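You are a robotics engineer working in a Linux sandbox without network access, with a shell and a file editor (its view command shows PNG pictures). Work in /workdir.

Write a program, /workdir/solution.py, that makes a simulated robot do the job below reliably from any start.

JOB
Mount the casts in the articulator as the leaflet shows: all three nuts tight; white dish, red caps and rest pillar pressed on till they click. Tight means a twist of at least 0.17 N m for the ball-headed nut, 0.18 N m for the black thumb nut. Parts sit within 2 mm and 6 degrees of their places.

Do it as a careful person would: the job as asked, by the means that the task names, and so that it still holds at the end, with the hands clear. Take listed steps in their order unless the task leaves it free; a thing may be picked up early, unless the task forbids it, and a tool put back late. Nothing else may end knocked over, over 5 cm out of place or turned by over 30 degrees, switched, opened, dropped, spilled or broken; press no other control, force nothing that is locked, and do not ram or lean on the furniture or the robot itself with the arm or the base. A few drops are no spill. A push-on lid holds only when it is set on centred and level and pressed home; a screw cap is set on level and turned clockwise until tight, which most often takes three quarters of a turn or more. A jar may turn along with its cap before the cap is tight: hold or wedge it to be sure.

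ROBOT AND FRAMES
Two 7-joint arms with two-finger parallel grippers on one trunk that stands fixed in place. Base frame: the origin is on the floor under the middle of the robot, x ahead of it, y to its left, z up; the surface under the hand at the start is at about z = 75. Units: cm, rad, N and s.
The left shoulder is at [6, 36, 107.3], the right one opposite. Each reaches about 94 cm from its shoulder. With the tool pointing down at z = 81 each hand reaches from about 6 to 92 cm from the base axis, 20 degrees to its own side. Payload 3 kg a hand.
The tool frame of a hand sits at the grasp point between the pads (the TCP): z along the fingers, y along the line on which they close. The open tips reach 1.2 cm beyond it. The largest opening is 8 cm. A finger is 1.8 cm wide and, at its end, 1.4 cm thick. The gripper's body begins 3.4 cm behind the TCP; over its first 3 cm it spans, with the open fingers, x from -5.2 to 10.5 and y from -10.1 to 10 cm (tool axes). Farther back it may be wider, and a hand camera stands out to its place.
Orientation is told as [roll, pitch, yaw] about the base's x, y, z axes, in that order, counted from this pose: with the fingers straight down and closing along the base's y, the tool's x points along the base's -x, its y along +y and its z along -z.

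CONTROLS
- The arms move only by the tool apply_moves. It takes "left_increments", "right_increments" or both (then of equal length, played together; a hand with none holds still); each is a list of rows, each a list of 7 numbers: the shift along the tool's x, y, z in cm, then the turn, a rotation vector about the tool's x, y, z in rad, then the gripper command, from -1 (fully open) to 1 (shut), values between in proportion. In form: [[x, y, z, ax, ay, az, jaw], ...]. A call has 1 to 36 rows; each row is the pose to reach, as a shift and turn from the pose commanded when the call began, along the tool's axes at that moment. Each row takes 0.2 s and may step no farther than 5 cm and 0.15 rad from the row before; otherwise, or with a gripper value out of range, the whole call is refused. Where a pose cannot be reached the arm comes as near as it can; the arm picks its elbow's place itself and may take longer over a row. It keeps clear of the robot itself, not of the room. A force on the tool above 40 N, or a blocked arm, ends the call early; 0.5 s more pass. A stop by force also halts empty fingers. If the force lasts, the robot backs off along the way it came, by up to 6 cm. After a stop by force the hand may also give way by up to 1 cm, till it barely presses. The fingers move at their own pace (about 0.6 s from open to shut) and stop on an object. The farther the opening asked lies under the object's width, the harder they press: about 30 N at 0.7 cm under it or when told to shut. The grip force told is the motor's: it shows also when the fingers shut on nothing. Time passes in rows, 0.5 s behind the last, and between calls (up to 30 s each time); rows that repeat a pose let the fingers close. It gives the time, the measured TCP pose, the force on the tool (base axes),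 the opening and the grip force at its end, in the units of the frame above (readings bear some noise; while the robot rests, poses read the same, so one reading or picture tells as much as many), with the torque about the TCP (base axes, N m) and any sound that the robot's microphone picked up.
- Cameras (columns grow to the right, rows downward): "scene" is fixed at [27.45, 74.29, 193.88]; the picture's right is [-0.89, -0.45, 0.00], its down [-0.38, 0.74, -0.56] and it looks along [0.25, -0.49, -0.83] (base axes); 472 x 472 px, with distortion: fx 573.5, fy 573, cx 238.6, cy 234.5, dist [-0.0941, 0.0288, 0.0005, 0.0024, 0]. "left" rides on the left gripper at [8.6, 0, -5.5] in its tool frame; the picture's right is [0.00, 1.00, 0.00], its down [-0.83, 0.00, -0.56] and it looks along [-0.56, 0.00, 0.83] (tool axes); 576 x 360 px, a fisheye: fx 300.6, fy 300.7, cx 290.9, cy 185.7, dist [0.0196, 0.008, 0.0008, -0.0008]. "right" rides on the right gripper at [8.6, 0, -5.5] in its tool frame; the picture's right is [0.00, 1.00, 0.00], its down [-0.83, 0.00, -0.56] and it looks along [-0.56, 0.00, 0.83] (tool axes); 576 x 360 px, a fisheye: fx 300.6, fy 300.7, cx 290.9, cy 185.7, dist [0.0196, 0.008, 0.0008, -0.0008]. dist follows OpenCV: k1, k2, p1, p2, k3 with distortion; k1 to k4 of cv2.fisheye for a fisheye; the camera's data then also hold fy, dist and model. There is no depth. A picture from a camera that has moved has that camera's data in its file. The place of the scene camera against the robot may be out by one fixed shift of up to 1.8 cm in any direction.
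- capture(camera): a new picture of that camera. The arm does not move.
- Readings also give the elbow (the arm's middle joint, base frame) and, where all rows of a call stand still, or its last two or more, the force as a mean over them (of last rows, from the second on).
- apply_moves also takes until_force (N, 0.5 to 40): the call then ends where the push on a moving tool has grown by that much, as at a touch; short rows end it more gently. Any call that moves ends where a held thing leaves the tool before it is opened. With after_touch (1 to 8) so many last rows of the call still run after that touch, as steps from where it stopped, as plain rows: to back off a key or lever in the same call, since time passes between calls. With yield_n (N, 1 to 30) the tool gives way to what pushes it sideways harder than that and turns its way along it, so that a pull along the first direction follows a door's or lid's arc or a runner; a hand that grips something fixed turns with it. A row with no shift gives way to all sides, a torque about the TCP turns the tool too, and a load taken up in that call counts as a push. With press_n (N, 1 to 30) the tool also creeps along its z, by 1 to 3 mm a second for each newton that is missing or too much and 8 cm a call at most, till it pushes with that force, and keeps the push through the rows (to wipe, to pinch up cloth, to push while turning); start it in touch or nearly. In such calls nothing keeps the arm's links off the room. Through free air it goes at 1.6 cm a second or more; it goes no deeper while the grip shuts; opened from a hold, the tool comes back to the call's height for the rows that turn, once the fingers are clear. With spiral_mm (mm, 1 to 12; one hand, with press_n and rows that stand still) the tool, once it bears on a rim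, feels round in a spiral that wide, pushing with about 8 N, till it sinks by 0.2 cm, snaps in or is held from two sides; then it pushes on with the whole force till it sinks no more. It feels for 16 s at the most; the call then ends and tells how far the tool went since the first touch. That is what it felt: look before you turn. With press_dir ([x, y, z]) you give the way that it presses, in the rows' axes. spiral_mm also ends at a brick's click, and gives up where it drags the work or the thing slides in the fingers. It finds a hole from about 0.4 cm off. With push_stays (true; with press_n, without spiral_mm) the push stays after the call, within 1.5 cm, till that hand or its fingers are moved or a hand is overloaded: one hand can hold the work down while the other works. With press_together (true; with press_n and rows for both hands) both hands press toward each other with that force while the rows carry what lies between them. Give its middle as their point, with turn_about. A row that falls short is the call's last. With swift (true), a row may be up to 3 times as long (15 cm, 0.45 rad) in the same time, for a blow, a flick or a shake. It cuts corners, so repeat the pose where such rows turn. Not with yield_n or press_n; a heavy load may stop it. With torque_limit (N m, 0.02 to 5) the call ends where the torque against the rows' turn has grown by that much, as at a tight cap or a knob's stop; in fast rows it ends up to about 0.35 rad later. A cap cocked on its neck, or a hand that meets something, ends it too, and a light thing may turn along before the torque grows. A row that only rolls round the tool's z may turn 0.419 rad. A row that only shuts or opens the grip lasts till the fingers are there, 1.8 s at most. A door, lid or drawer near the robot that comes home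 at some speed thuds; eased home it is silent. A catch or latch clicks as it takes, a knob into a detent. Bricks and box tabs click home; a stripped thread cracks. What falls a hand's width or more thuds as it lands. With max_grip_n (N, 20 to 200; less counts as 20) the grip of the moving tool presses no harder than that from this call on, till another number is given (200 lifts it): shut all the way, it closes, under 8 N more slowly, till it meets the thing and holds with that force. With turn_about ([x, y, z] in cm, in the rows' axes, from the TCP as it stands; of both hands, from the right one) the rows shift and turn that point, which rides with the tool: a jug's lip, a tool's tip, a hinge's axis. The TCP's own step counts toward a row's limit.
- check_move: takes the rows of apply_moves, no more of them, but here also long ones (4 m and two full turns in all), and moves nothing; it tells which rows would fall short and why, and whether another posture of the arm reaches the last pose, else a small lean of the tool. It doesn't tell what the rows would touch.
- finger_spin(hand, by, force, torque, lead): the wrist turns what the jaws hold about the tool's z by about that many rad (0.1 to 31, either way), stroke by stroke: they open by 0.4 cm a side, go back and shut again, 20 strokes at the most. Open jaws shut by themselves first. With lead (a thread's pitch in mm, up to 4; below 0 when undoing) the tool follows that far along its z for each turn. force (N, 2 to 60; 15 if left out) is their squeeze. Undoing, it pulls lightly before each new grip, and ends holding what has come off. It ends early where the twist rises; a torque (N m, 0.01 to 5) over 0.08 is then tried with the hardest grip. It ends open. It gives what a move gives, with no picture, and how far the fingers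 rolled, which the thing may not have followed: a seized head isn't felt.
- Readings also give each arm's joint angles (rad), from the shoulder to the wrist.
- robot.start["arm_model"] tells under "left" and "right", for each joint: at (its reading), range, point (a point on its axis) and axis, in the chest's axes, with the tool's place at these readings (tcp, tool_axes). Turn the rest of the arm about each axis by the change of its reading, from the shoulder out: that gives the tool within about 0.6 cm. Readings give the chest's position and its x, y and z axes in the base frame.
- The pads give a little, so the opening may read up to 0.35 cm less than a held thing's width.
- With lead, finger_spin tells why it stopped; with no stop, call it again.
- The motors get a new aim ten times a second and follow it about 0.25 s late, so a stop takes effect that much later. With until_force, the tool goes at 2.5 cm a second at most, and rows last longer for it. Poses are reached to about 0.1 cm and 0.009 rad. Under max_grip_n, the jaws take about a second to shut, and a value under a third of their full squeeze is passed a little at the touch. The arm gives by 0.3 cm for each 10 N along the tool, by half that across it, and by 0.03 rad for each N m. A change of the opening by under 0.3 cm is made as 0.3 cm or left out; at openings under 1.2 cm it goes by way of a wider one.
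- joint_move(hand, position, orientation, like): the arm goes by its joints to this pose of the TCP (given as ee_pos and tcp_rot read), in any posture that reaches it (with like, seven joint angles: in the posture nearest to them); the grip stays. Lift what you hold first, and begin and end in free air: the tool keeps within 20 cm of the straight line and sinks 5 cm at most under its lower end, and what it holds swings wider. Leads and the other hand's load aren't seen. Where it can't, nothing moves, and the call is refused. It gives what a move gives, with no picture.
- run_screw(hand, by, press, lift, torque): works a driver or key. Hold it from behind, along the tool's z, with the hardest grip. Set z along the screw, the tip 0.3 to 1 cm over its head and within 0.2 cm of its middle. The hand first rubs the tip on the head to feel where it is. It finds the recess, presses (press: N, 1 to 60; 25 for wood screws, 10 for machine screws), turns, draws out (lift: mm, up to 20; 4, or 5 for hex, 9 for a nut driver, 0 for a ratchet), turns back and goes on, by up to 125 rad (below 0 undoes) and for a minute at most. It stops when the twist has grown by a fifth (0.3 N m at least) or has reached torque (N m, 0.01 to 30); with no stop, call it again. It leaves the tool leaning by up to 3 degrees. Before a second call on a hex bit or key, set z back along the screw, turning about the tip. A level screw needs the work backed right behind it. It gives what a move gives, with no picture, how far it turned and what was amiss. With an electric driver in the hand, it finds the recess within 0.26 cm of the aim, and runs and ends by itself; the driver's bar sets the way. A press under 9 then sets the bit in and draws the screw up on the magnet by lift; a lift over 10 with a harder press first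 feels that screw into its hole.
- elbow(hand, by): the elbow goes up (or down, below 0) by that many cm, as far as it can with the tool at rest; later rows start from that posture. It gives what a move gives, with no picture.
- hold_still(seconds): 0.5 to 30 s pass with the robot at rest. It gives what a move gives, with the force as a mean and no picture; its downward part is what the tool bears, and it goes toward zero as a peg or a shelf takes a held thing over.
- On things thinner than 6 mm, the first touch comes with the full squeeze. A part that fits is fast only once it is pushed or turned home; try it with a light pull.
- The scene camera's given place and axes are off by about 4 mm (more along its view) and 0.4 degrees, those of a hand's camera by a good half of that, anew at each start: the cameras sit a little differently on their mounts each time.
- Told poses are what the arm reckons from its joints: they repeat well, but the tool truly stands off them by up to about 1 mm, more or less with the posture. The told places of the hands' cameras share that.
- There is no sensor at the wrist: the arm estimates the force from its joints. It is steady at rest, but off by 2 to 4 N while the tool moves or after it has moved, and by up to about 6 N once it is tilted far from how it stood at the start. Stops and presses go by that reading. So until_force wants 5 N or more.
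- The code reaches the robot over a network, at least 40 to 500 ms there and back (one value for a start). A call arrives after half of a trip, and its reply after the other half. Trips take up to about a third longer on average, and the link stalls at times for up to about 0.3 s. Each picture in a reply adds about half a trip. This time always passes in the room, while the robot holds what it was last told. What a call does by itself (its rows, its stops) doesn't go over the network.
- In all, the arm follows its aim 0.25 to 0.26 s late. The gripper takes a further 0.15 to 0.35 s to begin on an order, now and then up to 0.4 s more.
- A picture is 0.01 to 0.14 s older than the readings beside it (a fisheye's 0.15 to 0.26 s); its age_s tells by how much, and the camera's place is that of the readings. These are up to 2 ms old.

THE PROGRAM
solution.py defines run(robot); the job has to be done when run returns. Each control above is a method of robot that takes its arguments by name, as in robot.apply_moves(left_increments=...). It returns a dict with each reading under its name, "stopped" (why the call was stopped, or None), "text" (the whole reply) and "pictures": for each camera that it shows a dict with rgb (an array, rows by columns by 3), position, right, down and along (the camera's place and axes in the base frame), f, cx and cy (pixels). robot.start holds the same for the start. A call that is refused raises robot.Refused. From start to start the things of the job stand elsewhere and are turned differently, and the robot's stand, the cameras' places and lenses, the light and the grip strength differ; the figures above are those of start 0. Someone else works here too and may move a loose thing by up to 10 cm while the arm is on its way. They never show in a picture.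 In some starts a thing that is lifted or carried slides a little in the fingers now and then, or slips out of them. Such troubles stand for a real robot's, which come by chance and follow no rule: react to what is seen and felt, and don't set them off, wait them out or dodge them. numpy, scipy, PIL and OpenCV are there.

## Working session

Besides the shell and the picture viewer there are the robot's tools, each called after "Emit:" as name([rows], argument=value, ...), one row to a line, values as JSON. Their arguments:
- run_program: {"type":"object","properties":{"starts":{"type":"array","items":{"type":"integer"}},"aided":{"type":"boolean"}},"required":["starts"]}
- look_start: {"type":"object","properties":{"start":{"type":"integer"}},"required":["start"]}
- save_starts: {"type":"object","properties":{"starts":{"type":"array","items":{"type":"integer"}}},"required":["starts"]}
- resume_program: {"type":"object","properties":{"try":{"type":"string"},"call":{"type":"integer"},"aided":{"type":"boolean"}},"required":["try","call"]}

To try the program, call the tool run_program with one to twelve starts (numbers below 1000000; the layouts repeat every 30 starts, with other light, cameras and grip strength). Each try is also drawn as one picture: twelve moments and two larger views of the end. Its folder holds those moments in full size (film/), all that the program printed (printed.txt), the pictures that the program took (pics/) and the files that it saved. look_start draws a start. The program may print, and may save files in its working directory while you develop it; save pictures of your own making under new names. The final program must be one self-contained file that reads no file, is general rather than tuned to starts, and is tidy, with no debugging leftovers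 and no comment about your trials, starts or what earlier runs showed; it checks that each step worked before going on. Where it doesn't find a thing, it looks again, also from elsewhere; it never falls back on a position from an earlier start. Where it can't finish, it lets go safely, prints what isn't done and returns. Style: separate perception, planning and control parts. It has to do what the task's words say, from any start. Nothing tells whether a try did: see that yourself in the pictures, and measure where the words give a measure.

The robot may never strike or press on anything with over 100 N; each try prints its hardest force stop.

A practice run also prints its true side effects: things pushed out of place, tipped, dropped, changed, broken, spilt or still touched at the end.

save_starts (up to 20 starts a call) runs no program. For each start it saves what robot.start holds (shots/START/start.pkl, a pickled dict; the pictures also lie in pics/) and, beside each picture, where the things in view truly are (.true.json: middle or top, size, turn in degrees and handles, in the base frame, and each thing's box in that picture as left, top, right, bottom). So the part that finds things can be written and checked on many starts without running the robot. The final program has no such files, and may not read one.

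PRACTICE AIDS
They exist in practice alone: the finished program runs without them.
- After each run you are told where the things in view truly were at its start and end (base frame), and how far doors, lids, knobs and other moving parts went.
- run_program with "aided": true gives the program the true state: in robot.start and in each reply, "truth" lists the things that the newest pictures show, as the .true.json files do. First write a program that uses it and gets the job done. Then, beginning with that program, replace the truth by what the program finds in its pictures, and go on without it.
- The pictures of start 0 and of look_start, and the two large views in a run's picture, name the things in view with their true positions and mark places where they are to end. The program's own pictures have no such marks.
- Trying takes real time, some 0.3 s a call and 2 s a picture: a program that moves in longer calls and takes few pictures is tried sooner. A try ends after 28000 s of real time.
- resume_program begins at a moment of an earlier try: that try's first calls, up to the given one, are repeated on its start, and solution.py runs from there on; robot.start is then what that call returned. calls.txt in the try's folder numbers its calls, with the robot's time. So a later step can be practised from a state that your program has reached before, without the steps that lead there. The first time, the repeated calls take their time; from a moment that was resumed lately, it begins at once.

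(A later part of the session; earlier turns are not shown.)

```bash
cd /workdir; cat src/40_finder.py
```

```text
# =============================================================================
# Perception: the parts
# =============================================================================

TRUSTED = 0.2       # the rating from which a part counts as seen
FITTING = 0.3       # the score from which a fit counts as right


def steadied(kind, pose):
    """The same pose of a round part, turned about its own axis so that its x is level."""
    if kind.reversible and pose[2, 2] < -0.1:
        pose = turned_about(pose, turn(np.pi * pose[:3, 0]), apply(pose, kind.shape.middle))
    if kind.symmetry or np.hypot(pose[2, 0], pose[2, 1]) < 1e-3:
        return pose
    return pose @ pose_at([0, 0, 0], about_z(np.arctan2(-pose[2, 0], pose[2, 1])))


def squared(pose, z):
    """The pose made upright, at this height."""
    return pose_at([*pose[:2, 3], z], about_z(yaw_of(pose)))


@dataclass(eq=False)
class Part:
    kind: Kind
    pose: np.ndarray
    rating: float = 0.0     # how well the pictures bear it out, from 0 to 1

    @property
    def middle(self):
        return apply(self.pose, self.kind.shape.middle)

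    @property
    def blocker(self):
        return self.kind.shape, self.pose

    @property
    def in_holder(self):
        return self.kind.slender and tilt_of(self.pose) < 0.5

    def update(self, found):
        """Takes over a new finding if that can be trusted, and tells whether it did."""
        if found is None or found.rating < TRUSTED:
            return False
        self.pose, self.rating = steadied(self.kind, found.pose), found.rating
        return True


def colour_agreement(kind, pose, pictures, masks):
    """How well the part's colours fill its outline in the pictures, and end with it."""
    shape = kind.shape
    paints = sorted(set(shape.paints))
    colours = {name for paint in paints for name in paint} - {'mirror'}
    filled, areas, spill = np.zeros(len(paints)), np.zeros(len(paints)), np.zeros(2)
    for picture, mask in zip(pictures, masks):
        eye = apply(inverse(pose), picture.eye)
        order = np.argsort([-abs(body[:, 2].mean() - eye[2]) for body in shape.bodies])
        polygons = [picture.outline(apply(pose, shape.bodies[k])) for k in order]
        if any(polygon is None for polygon in polygons):
            continue
        scale = picture.focal[0] / np.linalg.norm(eye - shape.middle)
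        corners = np.vstack(polygons)[:, 0]
        low = np.maximum(corners.min(0) - int(scale), 0)
        window = np.s_[low[1]:max(0, corners[:, 1].max() + int(scale)), low[0]:max(0, corners[:, 0].max() + int(scale))]
        seen = mask[window]
        if min(seen.shape) < 2:
            continue
        labels = np.zeros(seen.shape, np.uint8)
        for k, polygon in zip(order, polygons):
            cv2.fillConvexPoly(labels, polygon - low, 1 + paints.index(shape.paints[k]))
        for k, paint in enumerate(paints):
            if paint:
                inside = seen * cv2.erode(np.uint8(labels == k + 1), None)
                filled[k] += (inside * picture.share(paint, window)).sum()
                areas[k] += inside.sum()
        away = cv2.distanceTransform(np.uint8(labels == 0), cv2.DIST_L2, 3)
        around = seen * (away > 1.5 + 0.05 * scale) * (away < 2.5 + 0.4 * scale)
        spill += (around * picture.share(colours, window)).sum(), around.sum()
    return np.average(filled / (areas + 8), weights=np.sqrt(areas) + 1e-6) * (1 - spill[0] / (spill[1] + 10)) ** 2


def best_views(pictures, shape, pose, count):
    """The numbers of the pictures that show most of the shape, and largest."""
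    points = apply(pose, shape.filling[:40])
    worth = [p.sample(p.clear, p.project(points)).mean() ** 2 / np.linalg.norm(points[0] - p.eye) for p in pictures]
    return [k for k in np.argsort(worth)[::-1][:count] if worth[k] > 0.4 * max(worth)]


def yaws_of(kind, rest):
    """The turns about the vertical that have to be told apart for a part that lies like this."""
    symmetry = kind.symmetry if abs(rest[2, 2]) > 0.99 else 1
    count = int(np.clip(8 * kind.shape.radius, 16, 36)) // symmetry if symmetry else 1
    return np.arange(count) * 2 * np.pi / (count * max(symmetry, 1))


class Finder:
    """Looks for loose parts in a set of pictures, leaving out what is known to be something else."""

    def __init__(self, pictures, desk, known=(), around=None):
        self.pictures, self.desk = pictures, desk
        whole = (desk.front - 4, desk.right - 4), (desk.front + 66, desk.left + 4)
        self.bounds = whole if around is None else (around[:2] - 18, around[:2] + 18)
        self.known, self.views = [], {}
        self.masks = [picture.clear for picture in pictures]
        for part in known:
            self.take(part)

    def take(self, part):
        self.known.append(part)
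        self.masks = [p.without(mask, part.kind.shape.bodies, part.pose) for p, mask in zip(self.pictures, self.masks)]

    def placed(self, rest, place, yaw):
        return pose_at([*place[:2], self.desk.level(place)], about_z(yaw)) @ rest

    def guesses(self, kind, rest, count):
        """The places and turns at which the part's outline, seen from above, best fits its colours."""
        shape = kind.shape
        bodies = [apply(rest, body) for body, paint in zip(shape.bodies, shape.paints)
                  if rest[2, 2] < 0.9 or (paint and set(paint) <= set(kind.colours))]
        low, top = np.vstack(bodies)[:, 2].min(), np.vstack(bodies)[:, 2].max()
        z = round(2 * (TABLE_Z + 0.5 + top - min(0.4 * (top - low), 0.9))) / 2
        if z not in self.views:
            self.views[z] = PlanView(self.pictures, z, *self.bounds)
        view, yaws, scores = self.views[z], yaws_of(kind, rest), []
        share, seen = view.share(kind.colours, self.masks)
        for yaw in yaws:
            outlines = [(body @ about_z(yaw).T)[:, :2] for body in bodies]
            ring = view.stencil(outlines, 1.3) - view.stencil(outlines, 0.5)
            scores.append(view.mean_under(share, seen, view.stencil(outlines)) - view.mean_under(share, seen, ring, 0.2))
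        places = view.place(*np.indices(share.shape))
        score, yaw = np.max(scores, 0) * (self.desk.room(places) > 0.8), yaws[np.argmax(scores, 0)]
        found = []
        for _ in range(count):
            cell = np.unravel_index(score.argmax(), score.shape)
            if score[cell] < 0.12:
                break
            found.append(self.placed(rest, places[cell], yaw[cell]))
            score[np.linalg.norm(places - places[cell], axis=-1) < 0.6 * min(shape.radius, 5)] = 0
        return found

    def _views_of(self, kind, pose):
        chosen = best_views(self.pictures, kind.shape, pose, 3)
        return [self.pictures[k] for k in chosen], [self.masks[k] for k in chosen]

    def judge(self, kind, guess, lean=0.15):
        """The part that results when the guess is fitted to the pictures."""
        pictures, masks = self._views_of(kind, guess)
        part = Part(kind, guess)
        if not pictures:
            return part
        near = [other.blocker for other in self.known if np.linalg.norm(other.middle - part.middle) < 16]
        schedule = COARSE + FINE[1:] if np.linalg.norm(part.middle - pictures[0].eye) < 25 else SURVEY
        lean = min(lean, 0.015) if part.in_holder else lean
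        fit = fit_shape(kind.shape, guess, pictures, belief([1.0, 1.0, 0.3], [lean, lean, 0.3]), near, schedule, limit=200)
        middle = apply(fit.pose, kind.shape.middle)[None]
        if any(shape.solids.distance(apply(inverse(pose), middle))[0] < 0.2 for shape, pose in near):
            return part
        return Part(kind, fit.pose, fit.score * colour_agreement(kind, fit.pose, pictures, masks) * min(1.0, 2 * fit.seen))

    def likeliest(self, kind, poses, count):
        return sorted(poses, key=lambda pose: -colour_agreement(kind, pose, *self._views_of(kind, pose)))[:count]

    def variants(self, part, rests):
        """Other poses that the part might have at about its place."""
        kind, poses = part.kind, []
        for rest in rests:
            poses += self.likeliest(kind, [self.placed(rest, part.middle, yaw) for yaw in yaws_of(kind, rest)], 2)
        if kind.symmetry == 1:
            poses += self.likeliest(kind, [part.pose @ pose_at([0, 0, 0], about_z(yaw)) for yaw in yaws_of(kind, rests[0])], 3)
        if abs(self.desk.inside_mats(part.middle)) < kind.shape.radius and not kind.slender:
            lean = min(0.45, 0.7 / kind.shape.radius)
            poses += [turned_about(poses[0], turn([*axis, 0]), part.middle) for axis in circle(lean, sides=4)]
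        return poses

    def levelled(self, part):
        """The part lying quite flat, if it does so within what the pictures can tell, and not sunk into the desk."""
        for rest in part.kind.rests:
            side = part.pose[:3, :3] @ about_z(0 if part.kind.symmetry else np.arctan2(*part.pose[2, 1::-1])
                                                - np.arctan2(*rest[2, 1::-1]))
            up = side @ rest[2, :3]
            if np.arccos(min(up[2], 1)) < 0.1 / part.kind.shape.radius:
                part = self.judge(part.kind, turned_about(part.pose, turn_between(up, UP), part.middle), 0.003)
                break
        corners = apply(part.pose, part.kind.shape.corners)
        sunk = np.max(np.where(self.desk.inside_mats(corners) > 0.8, MAT_Z, TABLE_Z) - corners[:, 2])
        return Part(part.kind, shifted(part.pose, max(sunk, 0) * UP), part.rating)

    def find(self, kind, expected=None, thorough=False):
        """The best candidate for a part of this kind, or None."""
        rests = kind.rests if thorough or kind.shape.radius < 2.5 else kind.rests[:1]
        poses = [pose for rest in rests for pose in self.likeliest(kind, self.guesses(kind, rest, 12), 3)]
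        poses += [] if expected is None else [expected]
        if not poses:
            return None
        parts = sorted((self.judge(kind, pose) for pose in poses), key=lambda part: -part.rating)
        rivals = [part for part in parts if np.linalg.norm(part.middle - parts[0].middle) > 2
                  and part.rating > 0.5 * parts[0].rating]
        parts += [self.judge(kind, pose) for part in parts[:1] + rivals[:1] for pose in self.variants(part, rests)]
        return self.levelled(max(parts, key=lambda part: part.rating))


@dataclass
class Scene:
    """What is known of the desk and of all the parts."""
    desk: Desk
    frame: Part
    loose: list = field(default_factory=list)
    mounted: list = field(default_factory=list)     # parts, with their poses in the lower frame's axes
    holders: list = field(default_factory=list)     # poses of the holders of slender parts
    site: np.ndarray = None                         # where the lower frame is to stand

    def articulator(self):
        return [self.frame] + [Part(part.kind, self.frame.pose @ part.pose, 1.0) for part in self.mounted]

    def others(self, part=None):
        return [other for other in self.articulator() + self.loose if other is not part]

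    def assembly(self):
        """The lower frame with all that is mounted on it, as one shape."""
        shape = Shape().add(LOWER.shape, np.eye(4))
        for part in self.mounted:
            shape.add(part.kind.shape, part.pose)
        return shape

    def seat_of(self, step):
        """The mounted part that guides this step's part; None for the lower frame."""
        seats = [part for part in self.mounted if part.kind is step.seat]
        return min(seats, key=lambda part: abs(part.pose[0, 3] - step.place[0]), default=None)

    def place_of(self, step):
        """Where this step's part belongs, in the lower frame's axes, as its seat truly stands."""
        seat = self.seat_of(step)
        if seat is None:
            return pose_at(step.place)
        meant = min((other.place for other in LEAFLET if other.kind is seat.kind), key=lambda p: abs(p[0] - step.place[0]))
        return pose_at([*apply(seat.pose, np.subtract(step.place, meant))[:2], step.place[2]])


def find_scene(pictures):
    """The desk and all the parts as the pictures show them, or None. A part that doesn't show has the rating 0."""
    desk = find_desk(pictures)
    if desk is None:
        return None
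    finder, parts = Finder(pictures, desk), []
    for kind in sorted([LOWER] + [step.kind for step in LEAFLET], key=lambda kind: -ConvexHull(kind.shape.corners).volume):
        parts.append(Part(kind, np.eye(4)))
        if parts[-1].update(finder.find(kind)):
            finder.take(parts[-1])
    return Scene(desk, parts[0], parts[1:], holders=[part.pose for part in parts if part.in_holder])


def fit_articulator(scene, pictures, guess):
    """The pose of the lower frame with all that is on it."""
    return fit_shape(scene.assembly(), guess, pictures, belief([0.5, 0.5, 0.08], [0.002, 0.002, 0.05]),
                     schedule=COARSE + FINE[1:], anchor=squared(guess, TABLE_Z), limit=800)


def find_articulator(scene, pictures):
    """The same, when it may stand anywhere near."""
    guesses = Finder(pictures, scene.desk, around=scene.frame.middle).guesses(LOWER, LOWER.rests[0], 3)
    guesses += [pose_at(guess[:3, 3], scene.frame.pose[:3, :3]) for guess in guesses] + [scene.frame.pose]
    poses = [squared(shifted(guess, [x, y, 0]), TABLE_Z) for guess in guesses for x, y in [(0, 0), *circle(0.9, sides=4)]]
    return max((fit_articulator(scene, pictures, pose) for pose in poses), key=lambda fit: fit.score * min(1.0, 3 * fit.seen))


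def fit_seat(scene, seat, pictures):
    """Where a mounted part stands within its play."""
    others = [(part.kind.shape, scene.frame.pose @ part.pose) for part in scene.mounted if part is not seat]
    return fit_shape(seat.kind.shape, scene.frame.pose @ seat.pose, pictures, belief([0.06, 0.06, 0.01], [0.002, 0.002, 0.02]),
                     [scene.frame.blocker, *others])


def fit_mounted(scene, kind, place, pictures):
    """The fit of a part that has just been put at this place; both are in the lower frame's axes."""
    fit = fit_shape(kind.shape, scene.frame.pose @ place, pictures, belief([0.3, 0.3, 0.2], [0.05, 0.05, 0.1]),
                    [part.blocker for part in scene.articulator()], COARSE + FINE[1:])
    fit.pose = inverse(scene.frame.pose) @ fit.pose
    return fit


def sits_right(kind, fit, place):
    off = np.linalg.norm(apply(fit.pose, kind.shape.middle) - apply(place, kind.shape.middle))
    return fit.score > FITTING and off < 0.4 and tilt_of(fit.pose) < 6 * DEG


def fit_held(kind, hold, picture):
    """The pose of a part in the fingers. It is taken to be `hold`, in the tool's axes, unless it has clearly slid."""
    tool = picture.tool
    snug = fit_shape(kind.shape, tool @ hold, [picture], belief([0.1, 0.04, 0.06], [0.015, 0.04, 0.03], tool[:3, :3]),
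                     schedule=COARSE[1:] + FINE)
    slides = [pose_at([x, 0, z], about_y(pitch)) for (x, z), pitch in
              itertools.product(((0, 0), (0, 0.5), (0, -0.4), (0.5, 0), (-0.5, 0)), (0, -0.22, 0.22))]
    loose = belief([0.3, 0.04, 0.4], [0.015, 0.2, 0.03], tool[:3, :3])
    slid = max((fit_shape(kind.shape, tool @ slide @ hold, [picture], loose, schedule=COARSE + FINE[1:], anchor=tool @ hold,
                          limit=200) for slide in slides), key=lambda fit: fit.score)
    return slid if slid.score > snug.score + 0.1 else snug
```

```bash
cd /workdir; cat src/50_kinematics.py
```

```text
# =============================================================================
# Planning: what an arm reaches, and where its hand has room
# =============================================================================

class Kinematics:
    """An arm's joints, and the elbow-up posture in which it reaches a pose."""

    FLANGE, WRIST_OFFSET = 21.0, 8.8    # from the TCP back to the wrist's level, and from there aside to the wrist
    STRETCH = (22.5, 70.3)              # usable distances from shoulder to wrist

    def __init__(self, start, name):
        model = start['arm_model'][name]
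        chest = pose_at(start['chest position'], np.array(start['chest axes']).T)
        self.side = 1 if name == 'left' else -1
        self.home = np.array(model['at'])
        self.limits = np.array(model['range'])
        self.pivots = apply(chest, model['point'])
        self.axes = unit(np.array(model['axis']) @ chest[:3, :3].T)
        self.tool = chest @ pose_at(model['tcp'], Rotation.from_matrix(np.array(model['tool_axes']).T).as_matrix())
        self.shoulder = self.pivots[0]

    def forward(self, joints):
        """The tool's pose, and a point and the direction of each joint's axis."""
        spins = turn(self.axes * (joints - self.home)[:, None])
        axes, shift = np.eye(3), np.zeros(3)
        pivots, directions = np.empty((7, 3)), np.empty((7, 3))
        for k in range(7):
            pivots[k], directions[k] = axes @ self.pivots[k] + shift, axes @ self.axes[k]
            axes = axes @ spins[k]
            shift = pivots[k] - axes @ self.pivots[k]
        return pose_at(shift, axes) @ self.tool, pivots, directions

    def estimate(self, tools):
        """For many poses at once: about how far the arm stretches, and the angle of its last joint."""
        along = tools[..., :3, 2]
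        behind = tools[..., :3, 3] - self.FLANGE * along - self.shoulder
        forearm = unit(behind * [1, 1, 0]) - 0.4 * UP
        aside = unit(forearm - (forearm * along).sum(-1, keepdims=True) * along)
        twist = self.side * np.arctan2(-(aside * tools[..., :3, 1]).sum(-1), -(aside * tools[..., :3, 0]).sum(-1))
        middle = self.limits[6].mean()
        return np.linalg.norm(behind - self.WRIST_OFFSET * aside, axis=-1), middle + wrap(twist - middle)

    def strain(self, tools):
        """How awkward each pose is for the arm; infinite where it is out of reach."""
        stretch, twist = self.estimate(tools)
        spare = np.minimum(twist - self.limits[6, 0], self.limits[6, 1] - twist)
        strain = (np.maximum(stretch - 65, 0) / 3) ** 2 + (np.maximum(28 - stretch, 0) / 4) ** 2 + np.maximum(0.8 - spare, 0)
        reached = ((stretch > self.STRETCH[0] - 3) & (stretch < self.STRETCH[1]) & (spare > 0.15)
                   & (self.side * tools[..., 1, 3] > -21))
        return np.where(reached, strain, np.inf)

    def eased(self, pose):
        """The pose, moved toward the shoulder or away from it where the arm would be overstretched or cramped."""
        stretch = self.estimate(pose)[0]
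        outward = unit((apply(pose, [0, 0, -self.FLANGE]) - self.shoulder) * [1, 1, 0])
        return shifted(pose, (np.clip(stretch, *self.STRETCH) - stretch) * outward)

    def _error(self, joints, pose):
        """How far the tool is from the pose, and how each joint moves it."""
        tool, pivots, directions = self.forward(joints)
        error = np.concatenate([(pose[:3, 3] - tool[:3, 3]) / 40, turn_of(pose[:3, :3] @ tool[:3, :3].T)])
        return error, np.hstack([np.cross(directions, tool[:3, 3] - pivots) / 40, directions]).T

    def drift(self, joints, poses):
        """The joint angles through which the arm goes when it follows the poses: it moves its joints as little as it can."""
        path, last = [joints], self.forward(joints)[0]
        for pose in poses:
            distance, angle = gap_between(last, pose)
            count = int(max(distance / 3, angle / 0.15)) + 1
            for k in range(count):
                error, jacobian = self._error(path[-1], blend(last, pose, (k + 1) / count))
                path.append(path[-1] + jacobian.T @ np.linalg.solve(jacobian @ jacobian.T + 1e-4 * np.eye(6), error))
            last = pose

    def swing(self, joints, way, count):
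        """Postures, a small step apart, in which the elbow swings round one way while the tool stays where it is."""
        pose, path, direction = self.forward(joints)[0], [joints], None
        for _ in range(count):
            error, jacobian = self._error(path[-1], pose)
            free = np.linalg.svd(jacobian)[2][-1]
            direction = free * np.sign(way * free[2] if direction is None else free @ direction)
            path.append(path[-1] + 0.15 * direction + np.linalg.pinv(jacobian) @ error)
        return path[1:]

    def posture(self, pose):
        """Joint angles for the pose, well inside their ranges and with the elbow up, or None."""
        behind = apply(pose, [0, 0, -self.FLANGE]) - self.shoulder
        joints = np.array([-self.side * np.arctan2(behind[1], behind[0]), 0.4, 0.0, 2.0, 0.0, 0.7, self.estimate(pose)[1]])
        stiffness = np.diag([1e-4, 1e-4, 2e-2, 1e-4, 2e-3, 1e-4, 1e-4])
        for _ in range(40):
            error, jacobian = self._error(joints, pose)
            if np.linalg.norm(error) < 3e-3:
                return joints
            step = np.linalg.solve(jacobian.T @ jacobian + stiffness, jacobian.T @ error)
            joints += step * min(1.0, 0.6 / np.abs(step).max())
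            joints = np.clip(joints, np.maximum(self.limits[:, 0] + 0.1, [-9, -9, -0.5, 0.7, -1.6, -9, -9]),
                             np.minimum(self.limits[:, 1] - [0.1, 0.1, 0.1, 0.03, 0.1, 0.1, 0.1], [9, 9, 0.5, 9, 1.6, 9, 9]))
        return None


@lru_cache(64)
def hand_model(opening):
    """The fingers and the rest of the hand as solids, and points on both with the room that each needs."""
    def box(x, y, z):
        return np.array(list(itertools.product(x, y, z)))
    fingers = finger_bodies(opening)
    rest = [box((-2.3, 2.3), (-10.1, 10.1), (-3.5, -10)), box((-5.2, -2), (-1.8, 1.8), (-4.3, -8.2)),
            np.vstack([box((7.8, 10.6), (-2, 2), (-4.9, -8.5)), box((2, 3), (-2, 2), (-8, -11))]),
            np.vstack([at_height(circle(radius, sides=8), z) for radius, z in ((4.8, -10), (7.0, -15), (7.0, -28))])]
    points = np.vstack([body + share * (np.roll(body, 1, 0) - body) for body in fingers + rest for share in (0, 0.5)])
    return Solids(fingers), Solids(rest), points, np.where(points[:, 2] > -3.4, 0.08, 0.45)


class Obstacles:
    """The desk, and points on everything that stands on it, each with the room to be left round it."""

    def __init__(self, desk, clouds):
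        self.desk = desk
        self.points = np.vstack([np.zeros((0, 3))] + [points for points, _ in clouds])
        self.slack = np.concatenate([[]] + [np.full(len(points), slack) for points, slack in clouds])

    def admit(self, tool, opening, margin=0.0, load=None):
        """Whether the hand, and the shape that it holds at a pose in the tool's axes, touch nothing."""
        fingers, rest, points, room = hand_model(round(float(opening), 1))
        if (self.desk.furniture.distance(apply(tool, points)) - room).min() < margin:
            return False
        local = apply(inverse(tool), self.points)
        near = (np.abs(local[:, :2]).max(1) < 12.5 + margin) & (local[:, 2] < 2 + margin)
        low = near & (np.abs(local[:, 0]) < 2 + margin)
        high = near & (local[:, 2] < margin - 2)
        if low.any() and (fingers.distance(local[low]) - self.slack[low]).min() < margin:
            return False
        if high.any() and (rest.distance(local[high]) - self.slack[high]).min() < margin + 0.3:
            return False
        return load is None or self.admit_part(load[0], tool @ load[1], margin)

    def admit_part(self, shape, pose, margin):
        if self.desk.furniture.distance(apply(pose, shape.corners)).min() < margin:
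            return False
        local = apply(inverse(pose), self.points)
        near = np.linalg.norm(local - shape.middle, axis=1) < shape.radius + margin + 1
        return not near.any() or (shape.solids.distance(local[near]) - self.slack[near]).min() > margin

    def admit_descent(self, tool, opening):
        """Whether the hand can come down to the pose, and leave it upward."""
        return all(self.admit(raised(tool, lift), opening) for lift in (0, 1.3, 2.6, 4, 6))

    def admit_arm(self, kinematics, tool):
        """Whether the arm reaches the pose with its elbow and wrist clear of the wall."""
        joints = kinematics.posture(tool)
        return joints is not None and kinematics.forward(joints)[1][3:6, 1].min() > self.desk.right + 10

    def off_wall(self, tool):
        """The pose, moved away from the wall where the hand would come too near to it."""
        lowest = apply(tool, hand_model(8.0)[2])[:, 1].min()
        return shifted(tool, [0, max(0.0, self.desk.right + 2.5 - lowest), 0])

    def trouble(self, kinematics, path):
        """How near a path of joint angles comes to the wall, the trunk and the joints' ends, and how askew it ends."""
        pivots = np.array([kinematics.forward(joints)[1] for joints in path])
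        elbow, wrist = pivots[:, 3], pivots[:, 5]
        wall = np.maximum(self.desk.right + np.maximum(15.5 - elbow[:, 1], 10 - wrist[:, 1]), 0)
        trunk = np.maximum(26 - np.hypot(elbow[:, 0], elbow[:, 1]), 0)
        spare = np.minimum(path - kinematics.limits[:, 0], kinematics.limits[:, 1] - path)[:, [0, 1, 2, 4, 5, 6]].min(1)
        reach = unit(wrist[-1] - kinematics.shoulder)
        upper_arm = elbow[-1] - kinematics.shoulder
        askew = np.arctan2(upper_arm @ unit(np.cross(UP, reach)), upper_arm @ unit(UP - reach[2] * reach))
        return (2 * wall.max() + 0.5 * trunk.max() + 10 * max(0.2 - spare.min(), 0) + (askew / 0.4) ** 2
                + max(abs(path[-1, 2]) - 0.8, 0))


def better_posture(kinematics, joints, poses, obstacles):
    """Postures through which the elbow should swing before the arm follows the poses; none if all is well."""
    best = (obstacles.trouble(kinematics, kinematics.drift(joints, poses)[1:]) - 1.2, [])
    for way in (-1, 1) if best[0] > 0 else ():
        swing = kinematics.swing(joints, way, 24)
        for k in range(1, len(swing), 2):
            path = np.vstack([swing[1:k + 1], kinematics.drift(swing[k], poses)])
            trouble = obstacles.trouble(kinematics, path) + 0.02 * k
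            if trouble < best[0]:
                best = (trouble, swing[k::-4][::-1])
            elif trouble > best[0] + 6:
                break
    return best[1]


def raised(tool, lift):
    """The tool moved upward within the plane of its pads."""
    return shifted(tool, lift * unit(UP - tool[2, 1] * tool[:3, 1]))


def sweep_to(kinematics, start, twist, goal):
    """Poses on the straight way from the start, with the last joint at `twist`, to the goal, turning as that joint can."""
    spin = yaw_of(goal[:3, :3] @ start[:3, :3].T)
    wanted = kinematics.side * (kinematics.estimate(goal)[1] - twist)
    spin += 2 * np.pi * np.round((wanted - spin) / (2 * np.pi))
    unspun = pose_at(goal[:3, 3], about_z(-spin) @ goal[:3, :3])
    distance, lean = gap_between(start, unspun)
    shares = np.linspace(0, 1, int(max(distance / 2.5, (abs(spin) + lean) / 0.13)) + 2)
    return [pose_at(pose[:3, 3], about_z(share * spin) @ pose[:3, :3])
            for share, pose in zip(shares, (blend(start, unspun, share) for share in shares))]


def route(kinematics, start, twist, goal, obstacles, opening, load=None):
    """That way, led round the wall and over the obstacles, as low as is safe."""
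    poses = sweep_to(kinematics, start, twist, goal)
    poses[1:-1] = [obstacles.off_wall(kinematics.eased(pose)) for pose in poses[1:-1]]
    lifts = [next((h for h in np.arange(0, 36, 1.0) if obstacles.admit(shifted(pose, UP * h), opening, 0.7, load)), 0)
             for pose in poses]
    heights = ndimage.maximum_filter1d([pose[2, 3] + lift if lift else 0.0 for pose, lift in zip(poses, lifts)], 3)
    heights = np.minimum(np.maximum.accumulate(heights), np.maximum.accumulate(heights[::-1])[::-1])
    return [shifted(pose, UP * max(0, z - pose[2, 3])) for pose, z in zip(poses, heights)] + [goal]
```

```bash
cd /workdir; cat src/55_plan.py
```

```text
# =============================================================================
# Planning: grasps, and the moves that bring a part to its place
# =============================================================================

HOLDER = Shape().body(rectangle(1.1, 1.1), 0, 2.8)
RELEASE_SPARE = 0.9         # how far the fingers open to let go
FIRST_TURN = 3.5            # rad by which a nut is turned before it is let go for the first time
EASY = 7.0                  # a way that costs more is worth a stop on the table


def obstacles_of(scene, without=None):
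    clouds = [(apply(part.pose, part.kind.shape.skin), 0.4 if part in scene.loose else 0.08) for part in scene.others(without)]
    return Obstacles(scene.desk, clouds + [(apply(pose, HOLDER.skin), 0.1) for pose in scene.holders])


@dataclass
class Grasps:
    """Many grasps of one kind of part: the tool's poses in the part's axes, how they come about, how poor each hold is."""
    tools: np.ndarray
    widths: np.ndarray
    pitches: np.ndarray
    bearings: np.ndarray
    costs: np.ndarray


PAD_POINTS = ((0, 0.3), (0, 0.6), (0, 0.8), (0, 0.92), (0.3, 0.7), (-0.3, 0.7), (0.5, 0.92), (-0.5, 0.92))
PITCHES = np.arange(-24, 24) * 7.5 * DEG
YAWS = np.arange(24) * 15 * DEG


@lru_cache(None)
def grasps_of(kind):
    rows = []
    for rank, grip in enumerate(kind.grips):
        for pitch, (x, z) in itertools.product(PITCHES, PAD_POINTS):
            tool = tool_pose([0, 0, 0], np.pi / 2, pitch) @ pose_at([-x, 0, -z])
            for bearing in grip.bearings or YAWS:
                cost = 0.5 * rank + z + 4 * abs(x)
                rows.append((pose_at(grip.point, about_z(bearing)) @ tool, grip.width, pitch, bearing, cost))
    return Grasps(*map(np.array, zip(*rows)))


def fits_in_hand(kind, grasp, width):
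    """Whether the hand touches the part with its pads alone."""
    fingers, rest, _, _ = hand_model(round(width + 0.5, 1))
    local = apply(inverse(grasp), kind.shape.skin)
    return fingers.distance(local).min() > 0 and rest.distance(local).min() > 0.3


def effort(arm, tools):
    """How much each tool pose is to be avoided, for its slant and for the arm's sake."""
    roll, lean = np.arcsin(np.abs(tools[..., 2, 1]).clip(0, 1)), np.arccos((-tools[..., 2, 2]).clip(-1, 1))
    corners = np.array([[0, 0, 1.2], [10.6, 0, -4.9], [-5.2, 0, -4.3], [0, 10.1, -3.5], [0, -10.1, -3.5]])
    heights = tools[..., 2, :3] @ corners.T + tools[..., 2, 3, None]
    heights[..., 0] -= 0.9 * np.abs(tools[..., 2, 0])
    cost = (lean / (25 * DEG)) ** 2 + (roll / (8 * DEG)) ** 2 + arm.kinematics.strain(tools)
    return np.where((lean < 56 * DEG) & (heights.min(-1) > TABLE_Z), cost, np.inf)


def equivalents(kind, pose):
    """All the poses in which the part looks and fits the same."""
    yaws = np.arange(kind.symmetry) * 2 * np.pi / kind.symmetry if kind.symmetry else YAWS
    return np.array([pose @ pose_at([0, 0, 0], about_z(yaw)) for yaw in yaws])


@lru_cache(None)
def outcomes(kind, bearing):
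    """For each tilt at which the part may be let go: the tilt at which it comes to rest, and the risk on the way."""
    ends, count = kind.settling(bearing), len(TILTS)
    risks = np.full(count, np.inf)
    for k, end in enumerate(ends):
        fall = abs(wrap(TILTS[k] - TILTS[end]))
        doubt = int(max(3, 0.6 * fall / TILT_STEP))
        if end >= 0 and fall < 40 * DEG and ends[k - doubt] == ends[(k + doubt) % count] == end:
            risks[k] = (fall / (8 * DEG)) ** 2
    return wrap(TILTS[ends]), risks


def free_spots(scene, part):
    """Plain, level places with room for the part and a hand, and how much each is to be avoided."""
    desk, size = scene.desk, min(part.kind.shape.radius, 7.5)
    spots = np.stack(np.meshgrid(np.arange(desk.front, desk.front + 45, 1.5), np.arange(desk.right + 14, desk.left, 1.5)), -1)
    spots = spots[(desk.room(spots) > size + 4) & (np.abs(desk.inside_mats(spots)) > size + 1.2)]
    things = [apply(other.pose, other.kind.shape.skin[::3]) for other in scene.others(part)]
    things += [apply(pose, HOLDER.corners) for pose in scene.holders]
    gap = KDTree(np.vstack(things)[:, :2]).query(spots)[0] - size
    plain = KDTree(desk.rough).query(spots)[0] - size
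    away = KDTree(apply(scene.site, LOWER.shape.skin)[:, :2]).query(spots)[0] - size
    costs = (0.6 * np.maximum(6 - gap, 0) + 3 * np.maximum(1.5 - plain, 0) + 0.6 * np.maximum(11 - away, 0)
             + 0.03 * np.linalg.norm(spots - part.middle[:2], axis=1) + 0.03 * away)
    usable = (gap > 2.5) & (away > 5)
    return spots[usable], costs[usable]


@dataclass
class Move:
    """One arm takes a part by a grasp and brings it to a target."""
    arm: object
    grasp: np.ndarray           # the tool's pose in the part's axes
    width: float
    opening: float              # with which the fingers come down
    target: np.ndarray          # the part's pose when it is let go
    settled: np.ndarray = None  # its pose after that, if this is only a stop on the way


class Planner:
    """Chooses how to move one part: straight to its place if a grasp allows that, else to where one will."""

    def __init__(self, arms, scene, part, shunned=()):
        self.arms, self.scene, self.part, self.kind, self.shunned = arms, scene, part, part.kind, shunned
        self.grasps = grasps_of(part.kind)
        self.obstacles = obstacles_of(scene, without=part)
        self.known = {}

    def pick_costs(self, arm):
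        tools = self.part.pose @ self.grasps.tools
        costs = self.grasps.costs + effort(arm, tools) + 0.3 * arm.parked
        for name, axes in self.shunned:
            costs += 4.0 * (name == arm.name) * (np.abs(np.einsum('nij,ij->nj', tools[:, :3, :3], axes)).min(1) > 0.95)
        return costs

    def feasible(self, arm, tool, opening):
        key = (arm.name, round(opening, 1), tool[:3].round(2).tobytes())
            self.known[key] = self.obstacles.admit_descent(tool, opening) and self.obstacles.admit_arm(arm.kinematics, tool)

    def pick_opening(self, arm, number):
        """The widest opening with which this grasp can be taken, or None."""
        key = (arm.name, number)
            grasp, width = self.grasps.tools[number], self.grasps.widths[number]
            openings, tool = [min(8.0, width + spare) for spare in (1.8, 1.2, 0.7)], self.part.pose @ grasp
            good = self.feasible(arm, tool, openings[-1]) and fits_in_hand(self.kind, grasp, width)
            self.known[key] = next(o for o in openings if self.feasible(arm, tool, o)) if good else None

    def move_for(self, arm, number, target, settled=None):
        grasp, width, opening = self.grasps.tools[number], self.grasps.widths[number], self.pick_opening(arm, number)
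        if opening and self.feasible(arm, target @ grasp, min(8.0, width + RELEASE_SPARE)):
            return Move(arm, grasp, width, opening, target, settled)
        return None

    def cheapest_first(self, costs, limit=np.inf):
        """Goes through the arms' tables of costs together, and yields an arm and a place in its table."""
        table = np.array(costs)
        for flat in np.argsort(table, axis=None)[:(table < limit).sum()]:
            k, *index = np.unravel_index(flat, table.shape)
            yield self.arms[k], *index

    def can_pick(self):
        options = self.cheapest_first([self.pick_costs(arm) for arm in self.arms], EASY)
        return any(self.pick_opening(arm, number) for arm, number in options)

    def direct(self, place, screwed=False, limit=np.inf):
        """The easiest move straight to the place. A part that is screwed is held along its axis."""
        goals, costs = equivalents(self.kind, place), []
        numbers = np.flatnonzero(self.grasps.tools[:, 2, 2] < (-0.999 if screwed else -0.55))
        tools = goals[:, None] @ self.grasps.tools[numbers]
        for arm in self.arms:
            if screwed:
                low, high = arm.kinematics.limits[6]
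                twist = arm.kinematics.estimate(tools)[1] - arm.side * FIRST_TURN / 2
                turned = 4 * np.maximum(np.abs(twist - (low + high) / 2) - 0.6, 0)
            else:
                turned = 0.8 * (1 + tools[..., :3, 0] @ self.scene.frame.pose[:3, 1])
            costs.append(self.pick_costs(arm)[numbers] + 2 * effort(arm, tools) + turned)
        moves = (self.move_for(arm, numbers[k], goals[goal]) for arm, goal, k in self.cheapest_first(costs, limit))
        return next(filter(None, moves), None)

    def stopover(self):
        """The easiest move to a free spot on which the part comes to rest upright, or from which it can be turned upright."""
        grasps, kind = self.grasps, self.kind
        pitches = PITCHES[np.abs(PITCHES) < 56 * DEG]
        tilts = np.round((pitches[:, None] - grasps.pitches) / TILT_STEP).astype(int) % len(TILTS)
        rests, risks = np.zeros(tilts.shape), np.zeros(tilts.shape)
        for bearing in np.unique(grasps.bearings):
            same = grasps.bearings == bearing
            rests[:, same], risks[:, same] = (table[tilts[:, same]] for table in outcomes(kind, bearing))
        tipped = np.abs(rests)
        left = np.where(tipped > 0.5, 0, np.inf) if kind.slender else np.where(tipped < 0.1, 0, 4 + 7 * tipped)
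        shared = (pitches[:, None] / (25 * DEG)) ** 2 + risks + left
        spots, hopeless = free_spots(self.scene, self.part), set()
        for arm, row, number in self.cheapest_first([self.pick_costs(arm) + shared for arm in self.arms]):
            sort = (arm.name, row, tilts[row, number], grasps.costs[number])
            if sort not in hopeless and self.pick_opening(arm, number):
                released, settled = (kind.laid(tilt, grasps.bearings[number])
                                     for tilt in (TILTS[tilts[row, number]], rests[row, number]))
                moves = (self.move_for(arm, number, spot @ released, spot @ settled)
                         for spot in self.landings(arm, number, released, settled, *spots))
                move = next(filter(None, moves), None)
                if move:
                    return move
                hopeless.add(sort)
        return None

    def landings(self, arm, number, released, settled, spots, spot_costs):
        """The best spots and turns for setting the part down with this grasp."""
        grasp, yaws = self.grasps.tools[number], YAWS[::2]
        costs = spot_costs + 2 * effort(arm, np.array([tool_pose([x, y, MAT_Z + 2]) for x, y in spots]))
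        best = np.argsort(costs)[:60:4]
        poses = np.array([pose_at([*spot, self.scene.desk.level(spot)], about_z(yaw)) for spot in spots[best] for yaw in yaws])
        tools = poses @ released @ grasp
        twisting = arm.kinematics.estimate(tools)[1] - arm.kinematics.estimate(self.part.pose @ grasp)[1]
        costs = np.repeat(costs[best], len(yaws)) + effort(arm, tools) + 0.2 * np.abs(twisting)
        if self.kind.symmetry == 1:
            costs += 1 - (poses @ settled)[:, :3, 1] @ self.scene.site[:3, 1]
        if abs(settled[2, 2]) < 0.9 and not self.kind.slender:
            righting = poses @ tool_pose(1.6 * UP, np.arctan2(settled[1, 2], settled[0, 2]), 45 * DEG)
            costs += effort(arm, righting) + [4.0 * (not self.obstacles.admit(tool, 3.0, 0.3)) for tool in righting]
        return poses[np.argsort(costs)[:min(12, np.isfinite(costs).sum())]]

    def toward(self, place, screwed, stops):
        """The next move toward the place, after so many stops on the way; or None."""
        limit = np.inf if self.kind.slender else EASY * (1 + 0.3 * stops)
        return self.direct(place, screwed, limit) or self.stopover() or self.direct(place, screwed)


def part_that_blocks(arms, scene, part, plan):
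    """A loose part without which the plan for this part would succeed, or None."""
    for other in sorted(scene.loose, key=lambda other: np.linalg.norm(other.middle - part.middle))[:4]:
        without = replace(scene, loose=[each for each in scene.loose if each is not other])
        if other is not part and not other.in_holder and plan(Planner(arms, without, part)):
            return other
    return None


def crowding(parts, pose):
    """Those of the parts that lie too near to a lower frame at this pose."""
    outline = Solids([body * [1, 1, 100] - 50 * UP for body in LOWER.shape.bodies[:2]])
    return [part for part in parts if outline.distance(apply(inverse(pose) @ part.pose, part.kind.shape.corners)).min() < 2.6]


def choose_site(arms, scene):
    """Where the lower frame should stand for both arms to work on it: where it is, if that will do."""
    desk, now = scene.desk, scene.frame.pose
    xs, ys = np.arange(desk.front + 10, max(now[0, 3], 50), 1.0), np.arange(-16, 17, 1.0)
    yaws = {yaw_of(now), -np.pi / 2} if abs(wrap(yaw_of(now) + np.pi / 2)) < 0.6 else {-np.pi / 2}
    sites = [now] + [pose_at([x, y, TABLE_Z], about_z(yaw)) for x, y, yaw in itertools.product(xs, ys, yaws)]
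    probes = [pose_at(place, about_z(np.pi / 2) @ DOWN) for place in ((-HINGE_X, HINGE_Y, 12), (HINGE_X, HINGE_Y, 12), (0, NOSE_Y, 4))]
    costs = sum(arm.kinematics.strain(np.array(sites) @ probe) for arm in arms for probe in probes)
    costs = costs + [0.1 * gap_between(site, now)[0] + 2.0 * (site is not now) for site in sites]
    best = (np.inf, now)
    for k in np.argsort(costs)[:np.isfinite(costs).sum()]:
        if costs[k] >= best[0]:
            break
        outline = apply(sites[k], LOWER.shape.corners[:24])
        if sites[k] is now or (desk.inside_mats(outline).max() < -1.2 and desk.room(outline).min() > 2.5):
            best = min(best, (costs[k] + 1.5 * len(crowding(scene.loose, sites[k])), sites[k]), key=lambda option: option[0])
    return best[1]


def part_in_the_way(arms, scene):
    """A loose part that lies on the frame's site, or so near that the growing articulator would shut it in; or None."""
    crowded = crowding(scene.loose, scene.site)
    if scene.site is not scene.frame.pose:
        crowded += crowding(scene.loose, scene.frame.pose)
    for part in scene.loose:
        if part not in crowded and np.linalg.norm(part.middle - scene.site[:3, 3]) < 20:
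            last = max(k for k, step in enumerate(LEAFLET) if step.kind is part.kind)
            built = [Part(step.kind, pose_at(step.place)) for step in LEAFLET[:last]]
            if not Planner(arms, Scene(scene.desk, Part(LOWER, scene.site), [part], built), part).can_pick():
                crowded.append(part)
    return min((part for part in crowded if not part.in_holder), key=lambda part: -part.kind.shape.radius, default=None)


def sight_lines(arm, point, distance):
    """Tool poses from which the hand's camera sees the point from this distance, and the slant of each sight."""
    poses, slants = [], []
    for yaw, pitch, slant in itertools.product(YAWS, np.array([-30, -15, 0, 15, 30, 45]) * DEG, (-0.2, 0.0, 0.15)):
        tool = tool_pose([0, 0, 0], yaw, pitch)
        poses.append(shifted(tool, point - apply(tool @ arm.mount, distance * np.array([0, np.sin(slant), np.cos(slant)]))))
        slants.append(slant)
    return np.array(poses), np.array(slants)


def viewpoints(arm, scene, part, last, farther=0.0):
    """Two tool poses that show the part from different sides; the second one is turned much like `last`."""
    shape = part.kind.shape
    point = apply(part.pose, [0, 0, shape.corners[:, 2].max() - 2.5]) if part.in_holder else part.middle
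    poses, slants = sight_lines(arm, point, 12.5 + farther + (2.0 if part.in_holder else shape.radius))
    sights = unit((poses @ arm.mount)[:, :3, 3] - point)
    base = 0.6 * effort(arm, poses) + 3 * np.abs(slants) + 30 * (sights[:, 2] - 0.83) ** 2
    twists = arm.kinematics.estimate(poses)[1]
    obstacles, chosen = obstacles_of(scene), []
    screens = [other for other in scene.others(part) if np.linalg.norm(other.middle - point) < 22]
    probes = apply(part.pose, shape.filling[:20])
    for _ in range(2):
        costs = base + 1.5 * np.abs(twists - arm.kinematics.estimate(poses[chosen[-1]] if chosen else last)[1])
        for k in chosen:
            costs = costs + 15 * np.maximum(0.62 - np.linalg.norm(sights - sights[k], axis=1), 0)
        best = (np.inf, None)
        for k in np.argsort(costs)[:np.isfinite(costs).sum()]:
            if costs[k] >= best[0]:
                break
            if obstacles.admit(poses[k], 8.0, 0.8) and obstacles.admit_arm(arm.kinematics, poses[k]):
                eye = (poses[k] @ arm.mount)[:3, 3]
                hidden = sum(other.kind.shape.solids.hide(apply(inverse(other.pose), probes), apply(inverse(other.pose), eye)).mean()
                             for other in screens)
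                best = min(best, (costs[k] + 10 * hidden, k))
        if best[1] is not None:
            chosen.append(best[1])
    return [poses[k] for k in chosen[::-1]]
```

```bash
cd /workdir; cat src/60_arm.py src/70_lookout.py
```

```text
# =============================================================================
# Control: one arm
# =============================================================================

class Setback(Exception):
    """A step did not go as planned; it may be tried again after a new look."""


class Failure(Exception):
    """The job can't be finished."""


class Arm:
    """One arm with its gripper and camera. Poses are those of the tool in the base frame."""

    def __init__(self, robot, name):
        self.robot, self.name = robot, name
        self.kinematics = Kinematics(robot.start, name)
        self.side = self.kinematics.side
        self.camera = Camera()
        self.jaw, self.parked, self.sounds = -1.0, False, []
        self.reply = robot.start
        self.aim = self.pose        # the pose last commanded, from which rows are counted
        self.mount = inverse(self.pose) @ Picture(robot.start['pictures'][name], self.pose, self.opening, self.camera).told

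    def _reading(self, key):
        return self.reply[f'{self.name}_{key}']

    @property
    def pose(self):
        return pose_at(self._reading('ee_pos'), Rotation.from_euler('xyz', self._reading('tcp_rot')).as_matrix() @ DOWN)

    @property
    def opening(self):
        return self._reading('gripper_width')

    @property
    def force(self):
        return np.array(self._reading('force'))

    @property
    def joints(self):
        return np.array(self._reading('joint angles'))

    def call(self, control, **arguments):
        self.reply = getattr(self.robot, control)(**arguments)
        self.aim, self.parked = self.pose, False
        self.sounds.append(str(self.reply.get('heard') or ''))
        return self.reply

    def rows(self, poses, **options):
        """Runs through the poses, one a row. Returns why it stopped early, if it did."""
        rows = [[*map(float, local[:3, 3]), *map(float, turn_of(local)), float(self.jaw)]
                for local in (inverse(self.aim) @ pose for pose in poses)]
        stopped = self.call('apply_moves', **{f'{self.name}_increments': rows}, **options)['stopped']
        distance, angle = gap_between(self.pose, poses[-1])
        if not stopped and 'press_n' not in options and distance < 0.25 and angle < 0.03:
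            self.aim = blend(poses[-1], self.pose, 0.35)
        return stopped

    def follow(self, goals, step=4.0, spin=0.14, rest=0, **options):
        """Goes in straight lines through the goals. Returns why it stopped early, if it did."""
        shortfalls = 0
        while True:
            poses, last = [], self.aim
            for goal in goals:
                distance, angle = gap_between(last, goal)
                count = int(np.ceil(max(distance / step, angle / spin) - 1e-3))
                poses += [blend(last, goal, (k + 1) / count) for k in range(count)]
                last = goal
            poses += [last] * max(rest, 1 - len(poses))
            batch, goals = poses[:36], poses[36:]
            stopped = self.rows(batch, **options)
            if stopped:
                return stopped
            distance, angle = gap_between(self.pose, batch[-1])
            if distance > 0.5 or angle > 0.04:
                shortfalls, goals = shortfalls + 1, goals or [last]
            if not goals or shortfalls == 3:
                return 'it fell short' if goals else None

    def go(self, goals, **options):
        stopped = self.follow(goals, **options)
        if stopped:
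            raise Setback(f'the {self.name} arm stopped on its way ({stopped})')

    def travel(self, goal, obstacles, load=None):
        """Goes to the goal over whatever stands between, first swinging the elbow to where it will keep clear."""
        opening = self.opening if load else max(self.opening, 4 * (1 - self.jaw))

        def way():
            return route(self.kinematics, self.pose, self.joints[6], goal, obstacles, opening, load)
        poses = way()
        if better_posture(self.kinematics, self.joints, poses, obstacles):
            lift = next((h for h in range(8) if obstacles.admit(shifted(self.pose, UP * h), opening, 2.0, load)), 8)
            self.go([shifted(self.pose, UP * lift)], rest=1)
            here = {'position': self._reading('ee_pos'), 'orientation': self._reading('tcp_rot')}
            for posture in better_posture(self.kinematics, self.joints, way(), obstacles):
                self.call('joint_move', hand=self.name, like=posture.tolist(), **here)
            poses = way()
        self.go(poses, rest=1)

    def park(self, obstacles=None):
        """Goes to the arm's own side, out of the other's way."""
        if not self.parked:
            rest = tool_pose([47, 48 if self.side > 0 else -36, 104], 0, 0.25)
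            self.aim_jaws(8.0)
            self.travel(rest, obstacles) if obstacles else self.go([rest], rest=1)
            self.parked = True

    def settle(self, goal):
        """Goes to the goal through free air, and takes out what an earlier push has left of an error."""
        self.go(sweep_to(self.kinematics, self.pose, self.joints[6], goal)[1:], rest=1)
        for _ in range(2):
            if gap_between(self.pose, goal)[0] > 0.08:
                self.aim = self.pose
                self.go([goal], rest=1)

    def hover(self, goal):
        """Comes down on the goal from a little higher, taking out what the arm lags on the way."""
        for lift in (0.25, 0.0):
            self.aim = self.pose
            self.go([shifted(goal, UP * lift)], step=1.5, rest=1)
        self.aim = self.pose

    def lower(self, goal, step=0.2, force=8):
        """Goes gently toward the goal. Returns whether it touched something on the way."""
        stopped = self.follow([goal], step=step, until_force=force)
        return stopped is not None

    def press(self, force, poses=None, **options):
        """Pushes straight down with this force, standing still or going through the poses."""
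        down = -self.aim[2, :3]
        return self.rows(poses or [self.aim] * 7, press_n=force, press_dir=down.tolist(), **options)

    def aim_jaws(self, opening):
        """Sets the opening that the fingers take up with the next rows."""
        self.jaw = float(np.clip(1 - opening / 4, -1, 1))

    def set_jaws(self, opening, **options):
        self.aim_jaws(opening)
        return self.rows([self.aim] * 3, **options)

    def picture(self):
        reply = self.robot.capture(camera=self.name)
        return Picture(reply['pictures'][self.name], self.pose, self.opening, self.camera)


# =============================================================================
# Control: looking
# =============================================================================

class Lookout:
    """Takes the pictures that keep the scene true."""

    SWEEPS = ((0.0, ((39, 34), (55, 34), (70, 34), (70, 11), (55, 11), (39, 11))),
              (0.7, ((44, 36), (60, 36), (74, 30), (62, 16), (58, -2), (42, 8))),
              (-0.7, ((36, 38), (52, 38), (68, 38), (68, 20), (52, 20), (36, 20))))

    def __init__(self, arms):
        self.arms, self.scene = arms, None

    def park(self, but=None):
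        for arm in self.arms:
            if arm is not but and not arm.parked:
                arm.park(self.scene and obstacles_of(self.scene))

    def look_from(self, arm, pose):
        self.park(but=arm)
        arm.aim_jaws(8.0)
        arm.travel(pose, obstacles_of(self.scene))
        return arm.picture()

    def sweep(self, number):
        """Pictures of the whole desk from high above; each number gives other views."""
        yaw, places = self.SWEEPS[number]
        pictures = []
        for arm in self.arms:
            self.park()
            for x, y in places:
                arm.follow([tool_pose([x, arm.side * y, 106], arm.side * yaw, 0.25)], rest=1)
                pictures.append(arm.picture())
        return pictures

    def survey(self):
        """Finds the desk, the lower frame and as many of the parts as show."""
        pictures = []
        for number in range(len(self.SWEEPS)):
            pictures += self.sweep(number)
            for arm in self.arms:
                own = [picture for picture in pictures if picture.camera is arm.camera]
                learn_table_tone(own)
                calibrate_on_fingers(own[-1])
            self.scene = find_scene(pictures) or self.scene
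            if self.scene and min(part.rating for part in self.scene.others()) > TRUSTED:
                break
        if not self.scene or self.scene.frame.rating < TRUSTED:
            raise Failure('the lower frame was not found')

    def finder(self, pictures, part, near=True):
        known = [other for other in self.scene.others(part) if other.rating > TRUSTED]
        return Finder(pictures, self.scene.desk, known, part.middle if near else None)

    def search(self, part):
        """Looks over the whole desk for a part that is not where it was."""
        pictures = []
        for number in range(len(self.SWEEPS)):
            pictures += self.sweep(number)
            if part.update(self.finder(pictures, part, near=False).find(part.kind, thorough=True)):
                return
        raise Failure(f'the {part.kind.name} was not found')

    def inspect(self, arm, part, last):
        """Measures a loose part from close by, ending with the tool turned much like `last`. Returns the pictures."""
        farther = 0.0
        for attempt in range(4):
            expected = part.middle
            pictures = [self.look_from(arm, pose) for pose in viewpoints(arm, self.scene, part, last, farther)]
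            finder = self.finder(pictures, part)
            seen = pictures and (part.update(finder.find(part.kind, part.pose))
                                 or part.update(finder.find(part.kind, part.pose, thorough=True)))
            if seen and not farther and np.linalg.norm(part.middle - expected) < 3:
                return pictures
            if not seen and farther:
                break
            farther = 0.0 if seen else 13.0
        part.rating = 0.0
        raise Setback(f'the {part.kind.name} is not where it was')

    def recheck(self, arm, part, pictures):
        """A last look before the fingers come down."""
        pictures = pictures + [arm.picture()]
        now = self.finder(pictures[-1:], part).judge(part.kind, part.pose, 0.03)
        if now.rating < 0.6 * TRUSTED or np.linalg.norm(now.middle - part.middle) > 0.5:
            raise Setback(f'the {part.kind.name} has moved')
        finder = self.finder(pictures, part)
        part.update(finder.levelled(finder.judge(part.kind, part.pose, 0.05)))

    def track(self, pictures, seat=None):
        """Takes the articulator's pose, and that of one mounted part in it, from the pictures. Returns whether they show it."""
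        scene = self.scene
        fit = fit_articulator(scene, pictures, scene.frame.pose)
        if fit.score < FITTING:
            fit = find_articulator(scene, pictures)
        if fit.score < FITTING:
            return False
        scene.frame.pose = fit.pose
        if seat:
            fit = fit_seat(scene, seat, pictures)
            if fit.score > FITTING:
                seat.pose = squared(inverse(scene.frame.pose) @ fit.pose, seat.pose[2, 3])
        return True

    def calibrate(self, arm):
        """Learns how the arm's camera sits, from three views of the bare lower frame."""
        frame = self.scene.frame
        pictures = [self.look_from(arm, tool_pose(frame.middle + 12 * UP, arm.side * yaw * DEG)) for yaw in (-85, -15, 55)]
        if not self.track(pictures):
            frame.rating = 0.0
            raise Setback('the lower frame is not where it was')
        sights = [(picture, LOWER.shape, False) for picture in pictures] + [(pictures[1], finger_marks(8.0), True)]
        calibrate(arm.camera, sights, FINE, frame.pose)
        self.track(pictures)

    def measure_mounted(self, arm, kind, place):
        """The fit of a part that should sit at this place of the articulator, in the lower frame's axes.

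        A doubtful first look, from where the hand stands, is followed by two from the sides.
        """
        scene, pictures = self.scene, [arm.picture()]
        for again in (False, True):
            part = Part(kind, scene.frame.pose @ place)
            if again:
                scene.loose.append(part)
                poses = viewpoints(arm, scene, part, arm.pose)[::-1]
                pictures = [self.look_from(arm, pose) for pose in poses] or pictures
                scene.loose.remove(part)
            self.track([picture.masked(*part.blocker) for picture in pictures])
            fit = fit_mounted(scene, kind, place, pictures)
            if sits_right(kind, fit, place):
                break
        return fit
```

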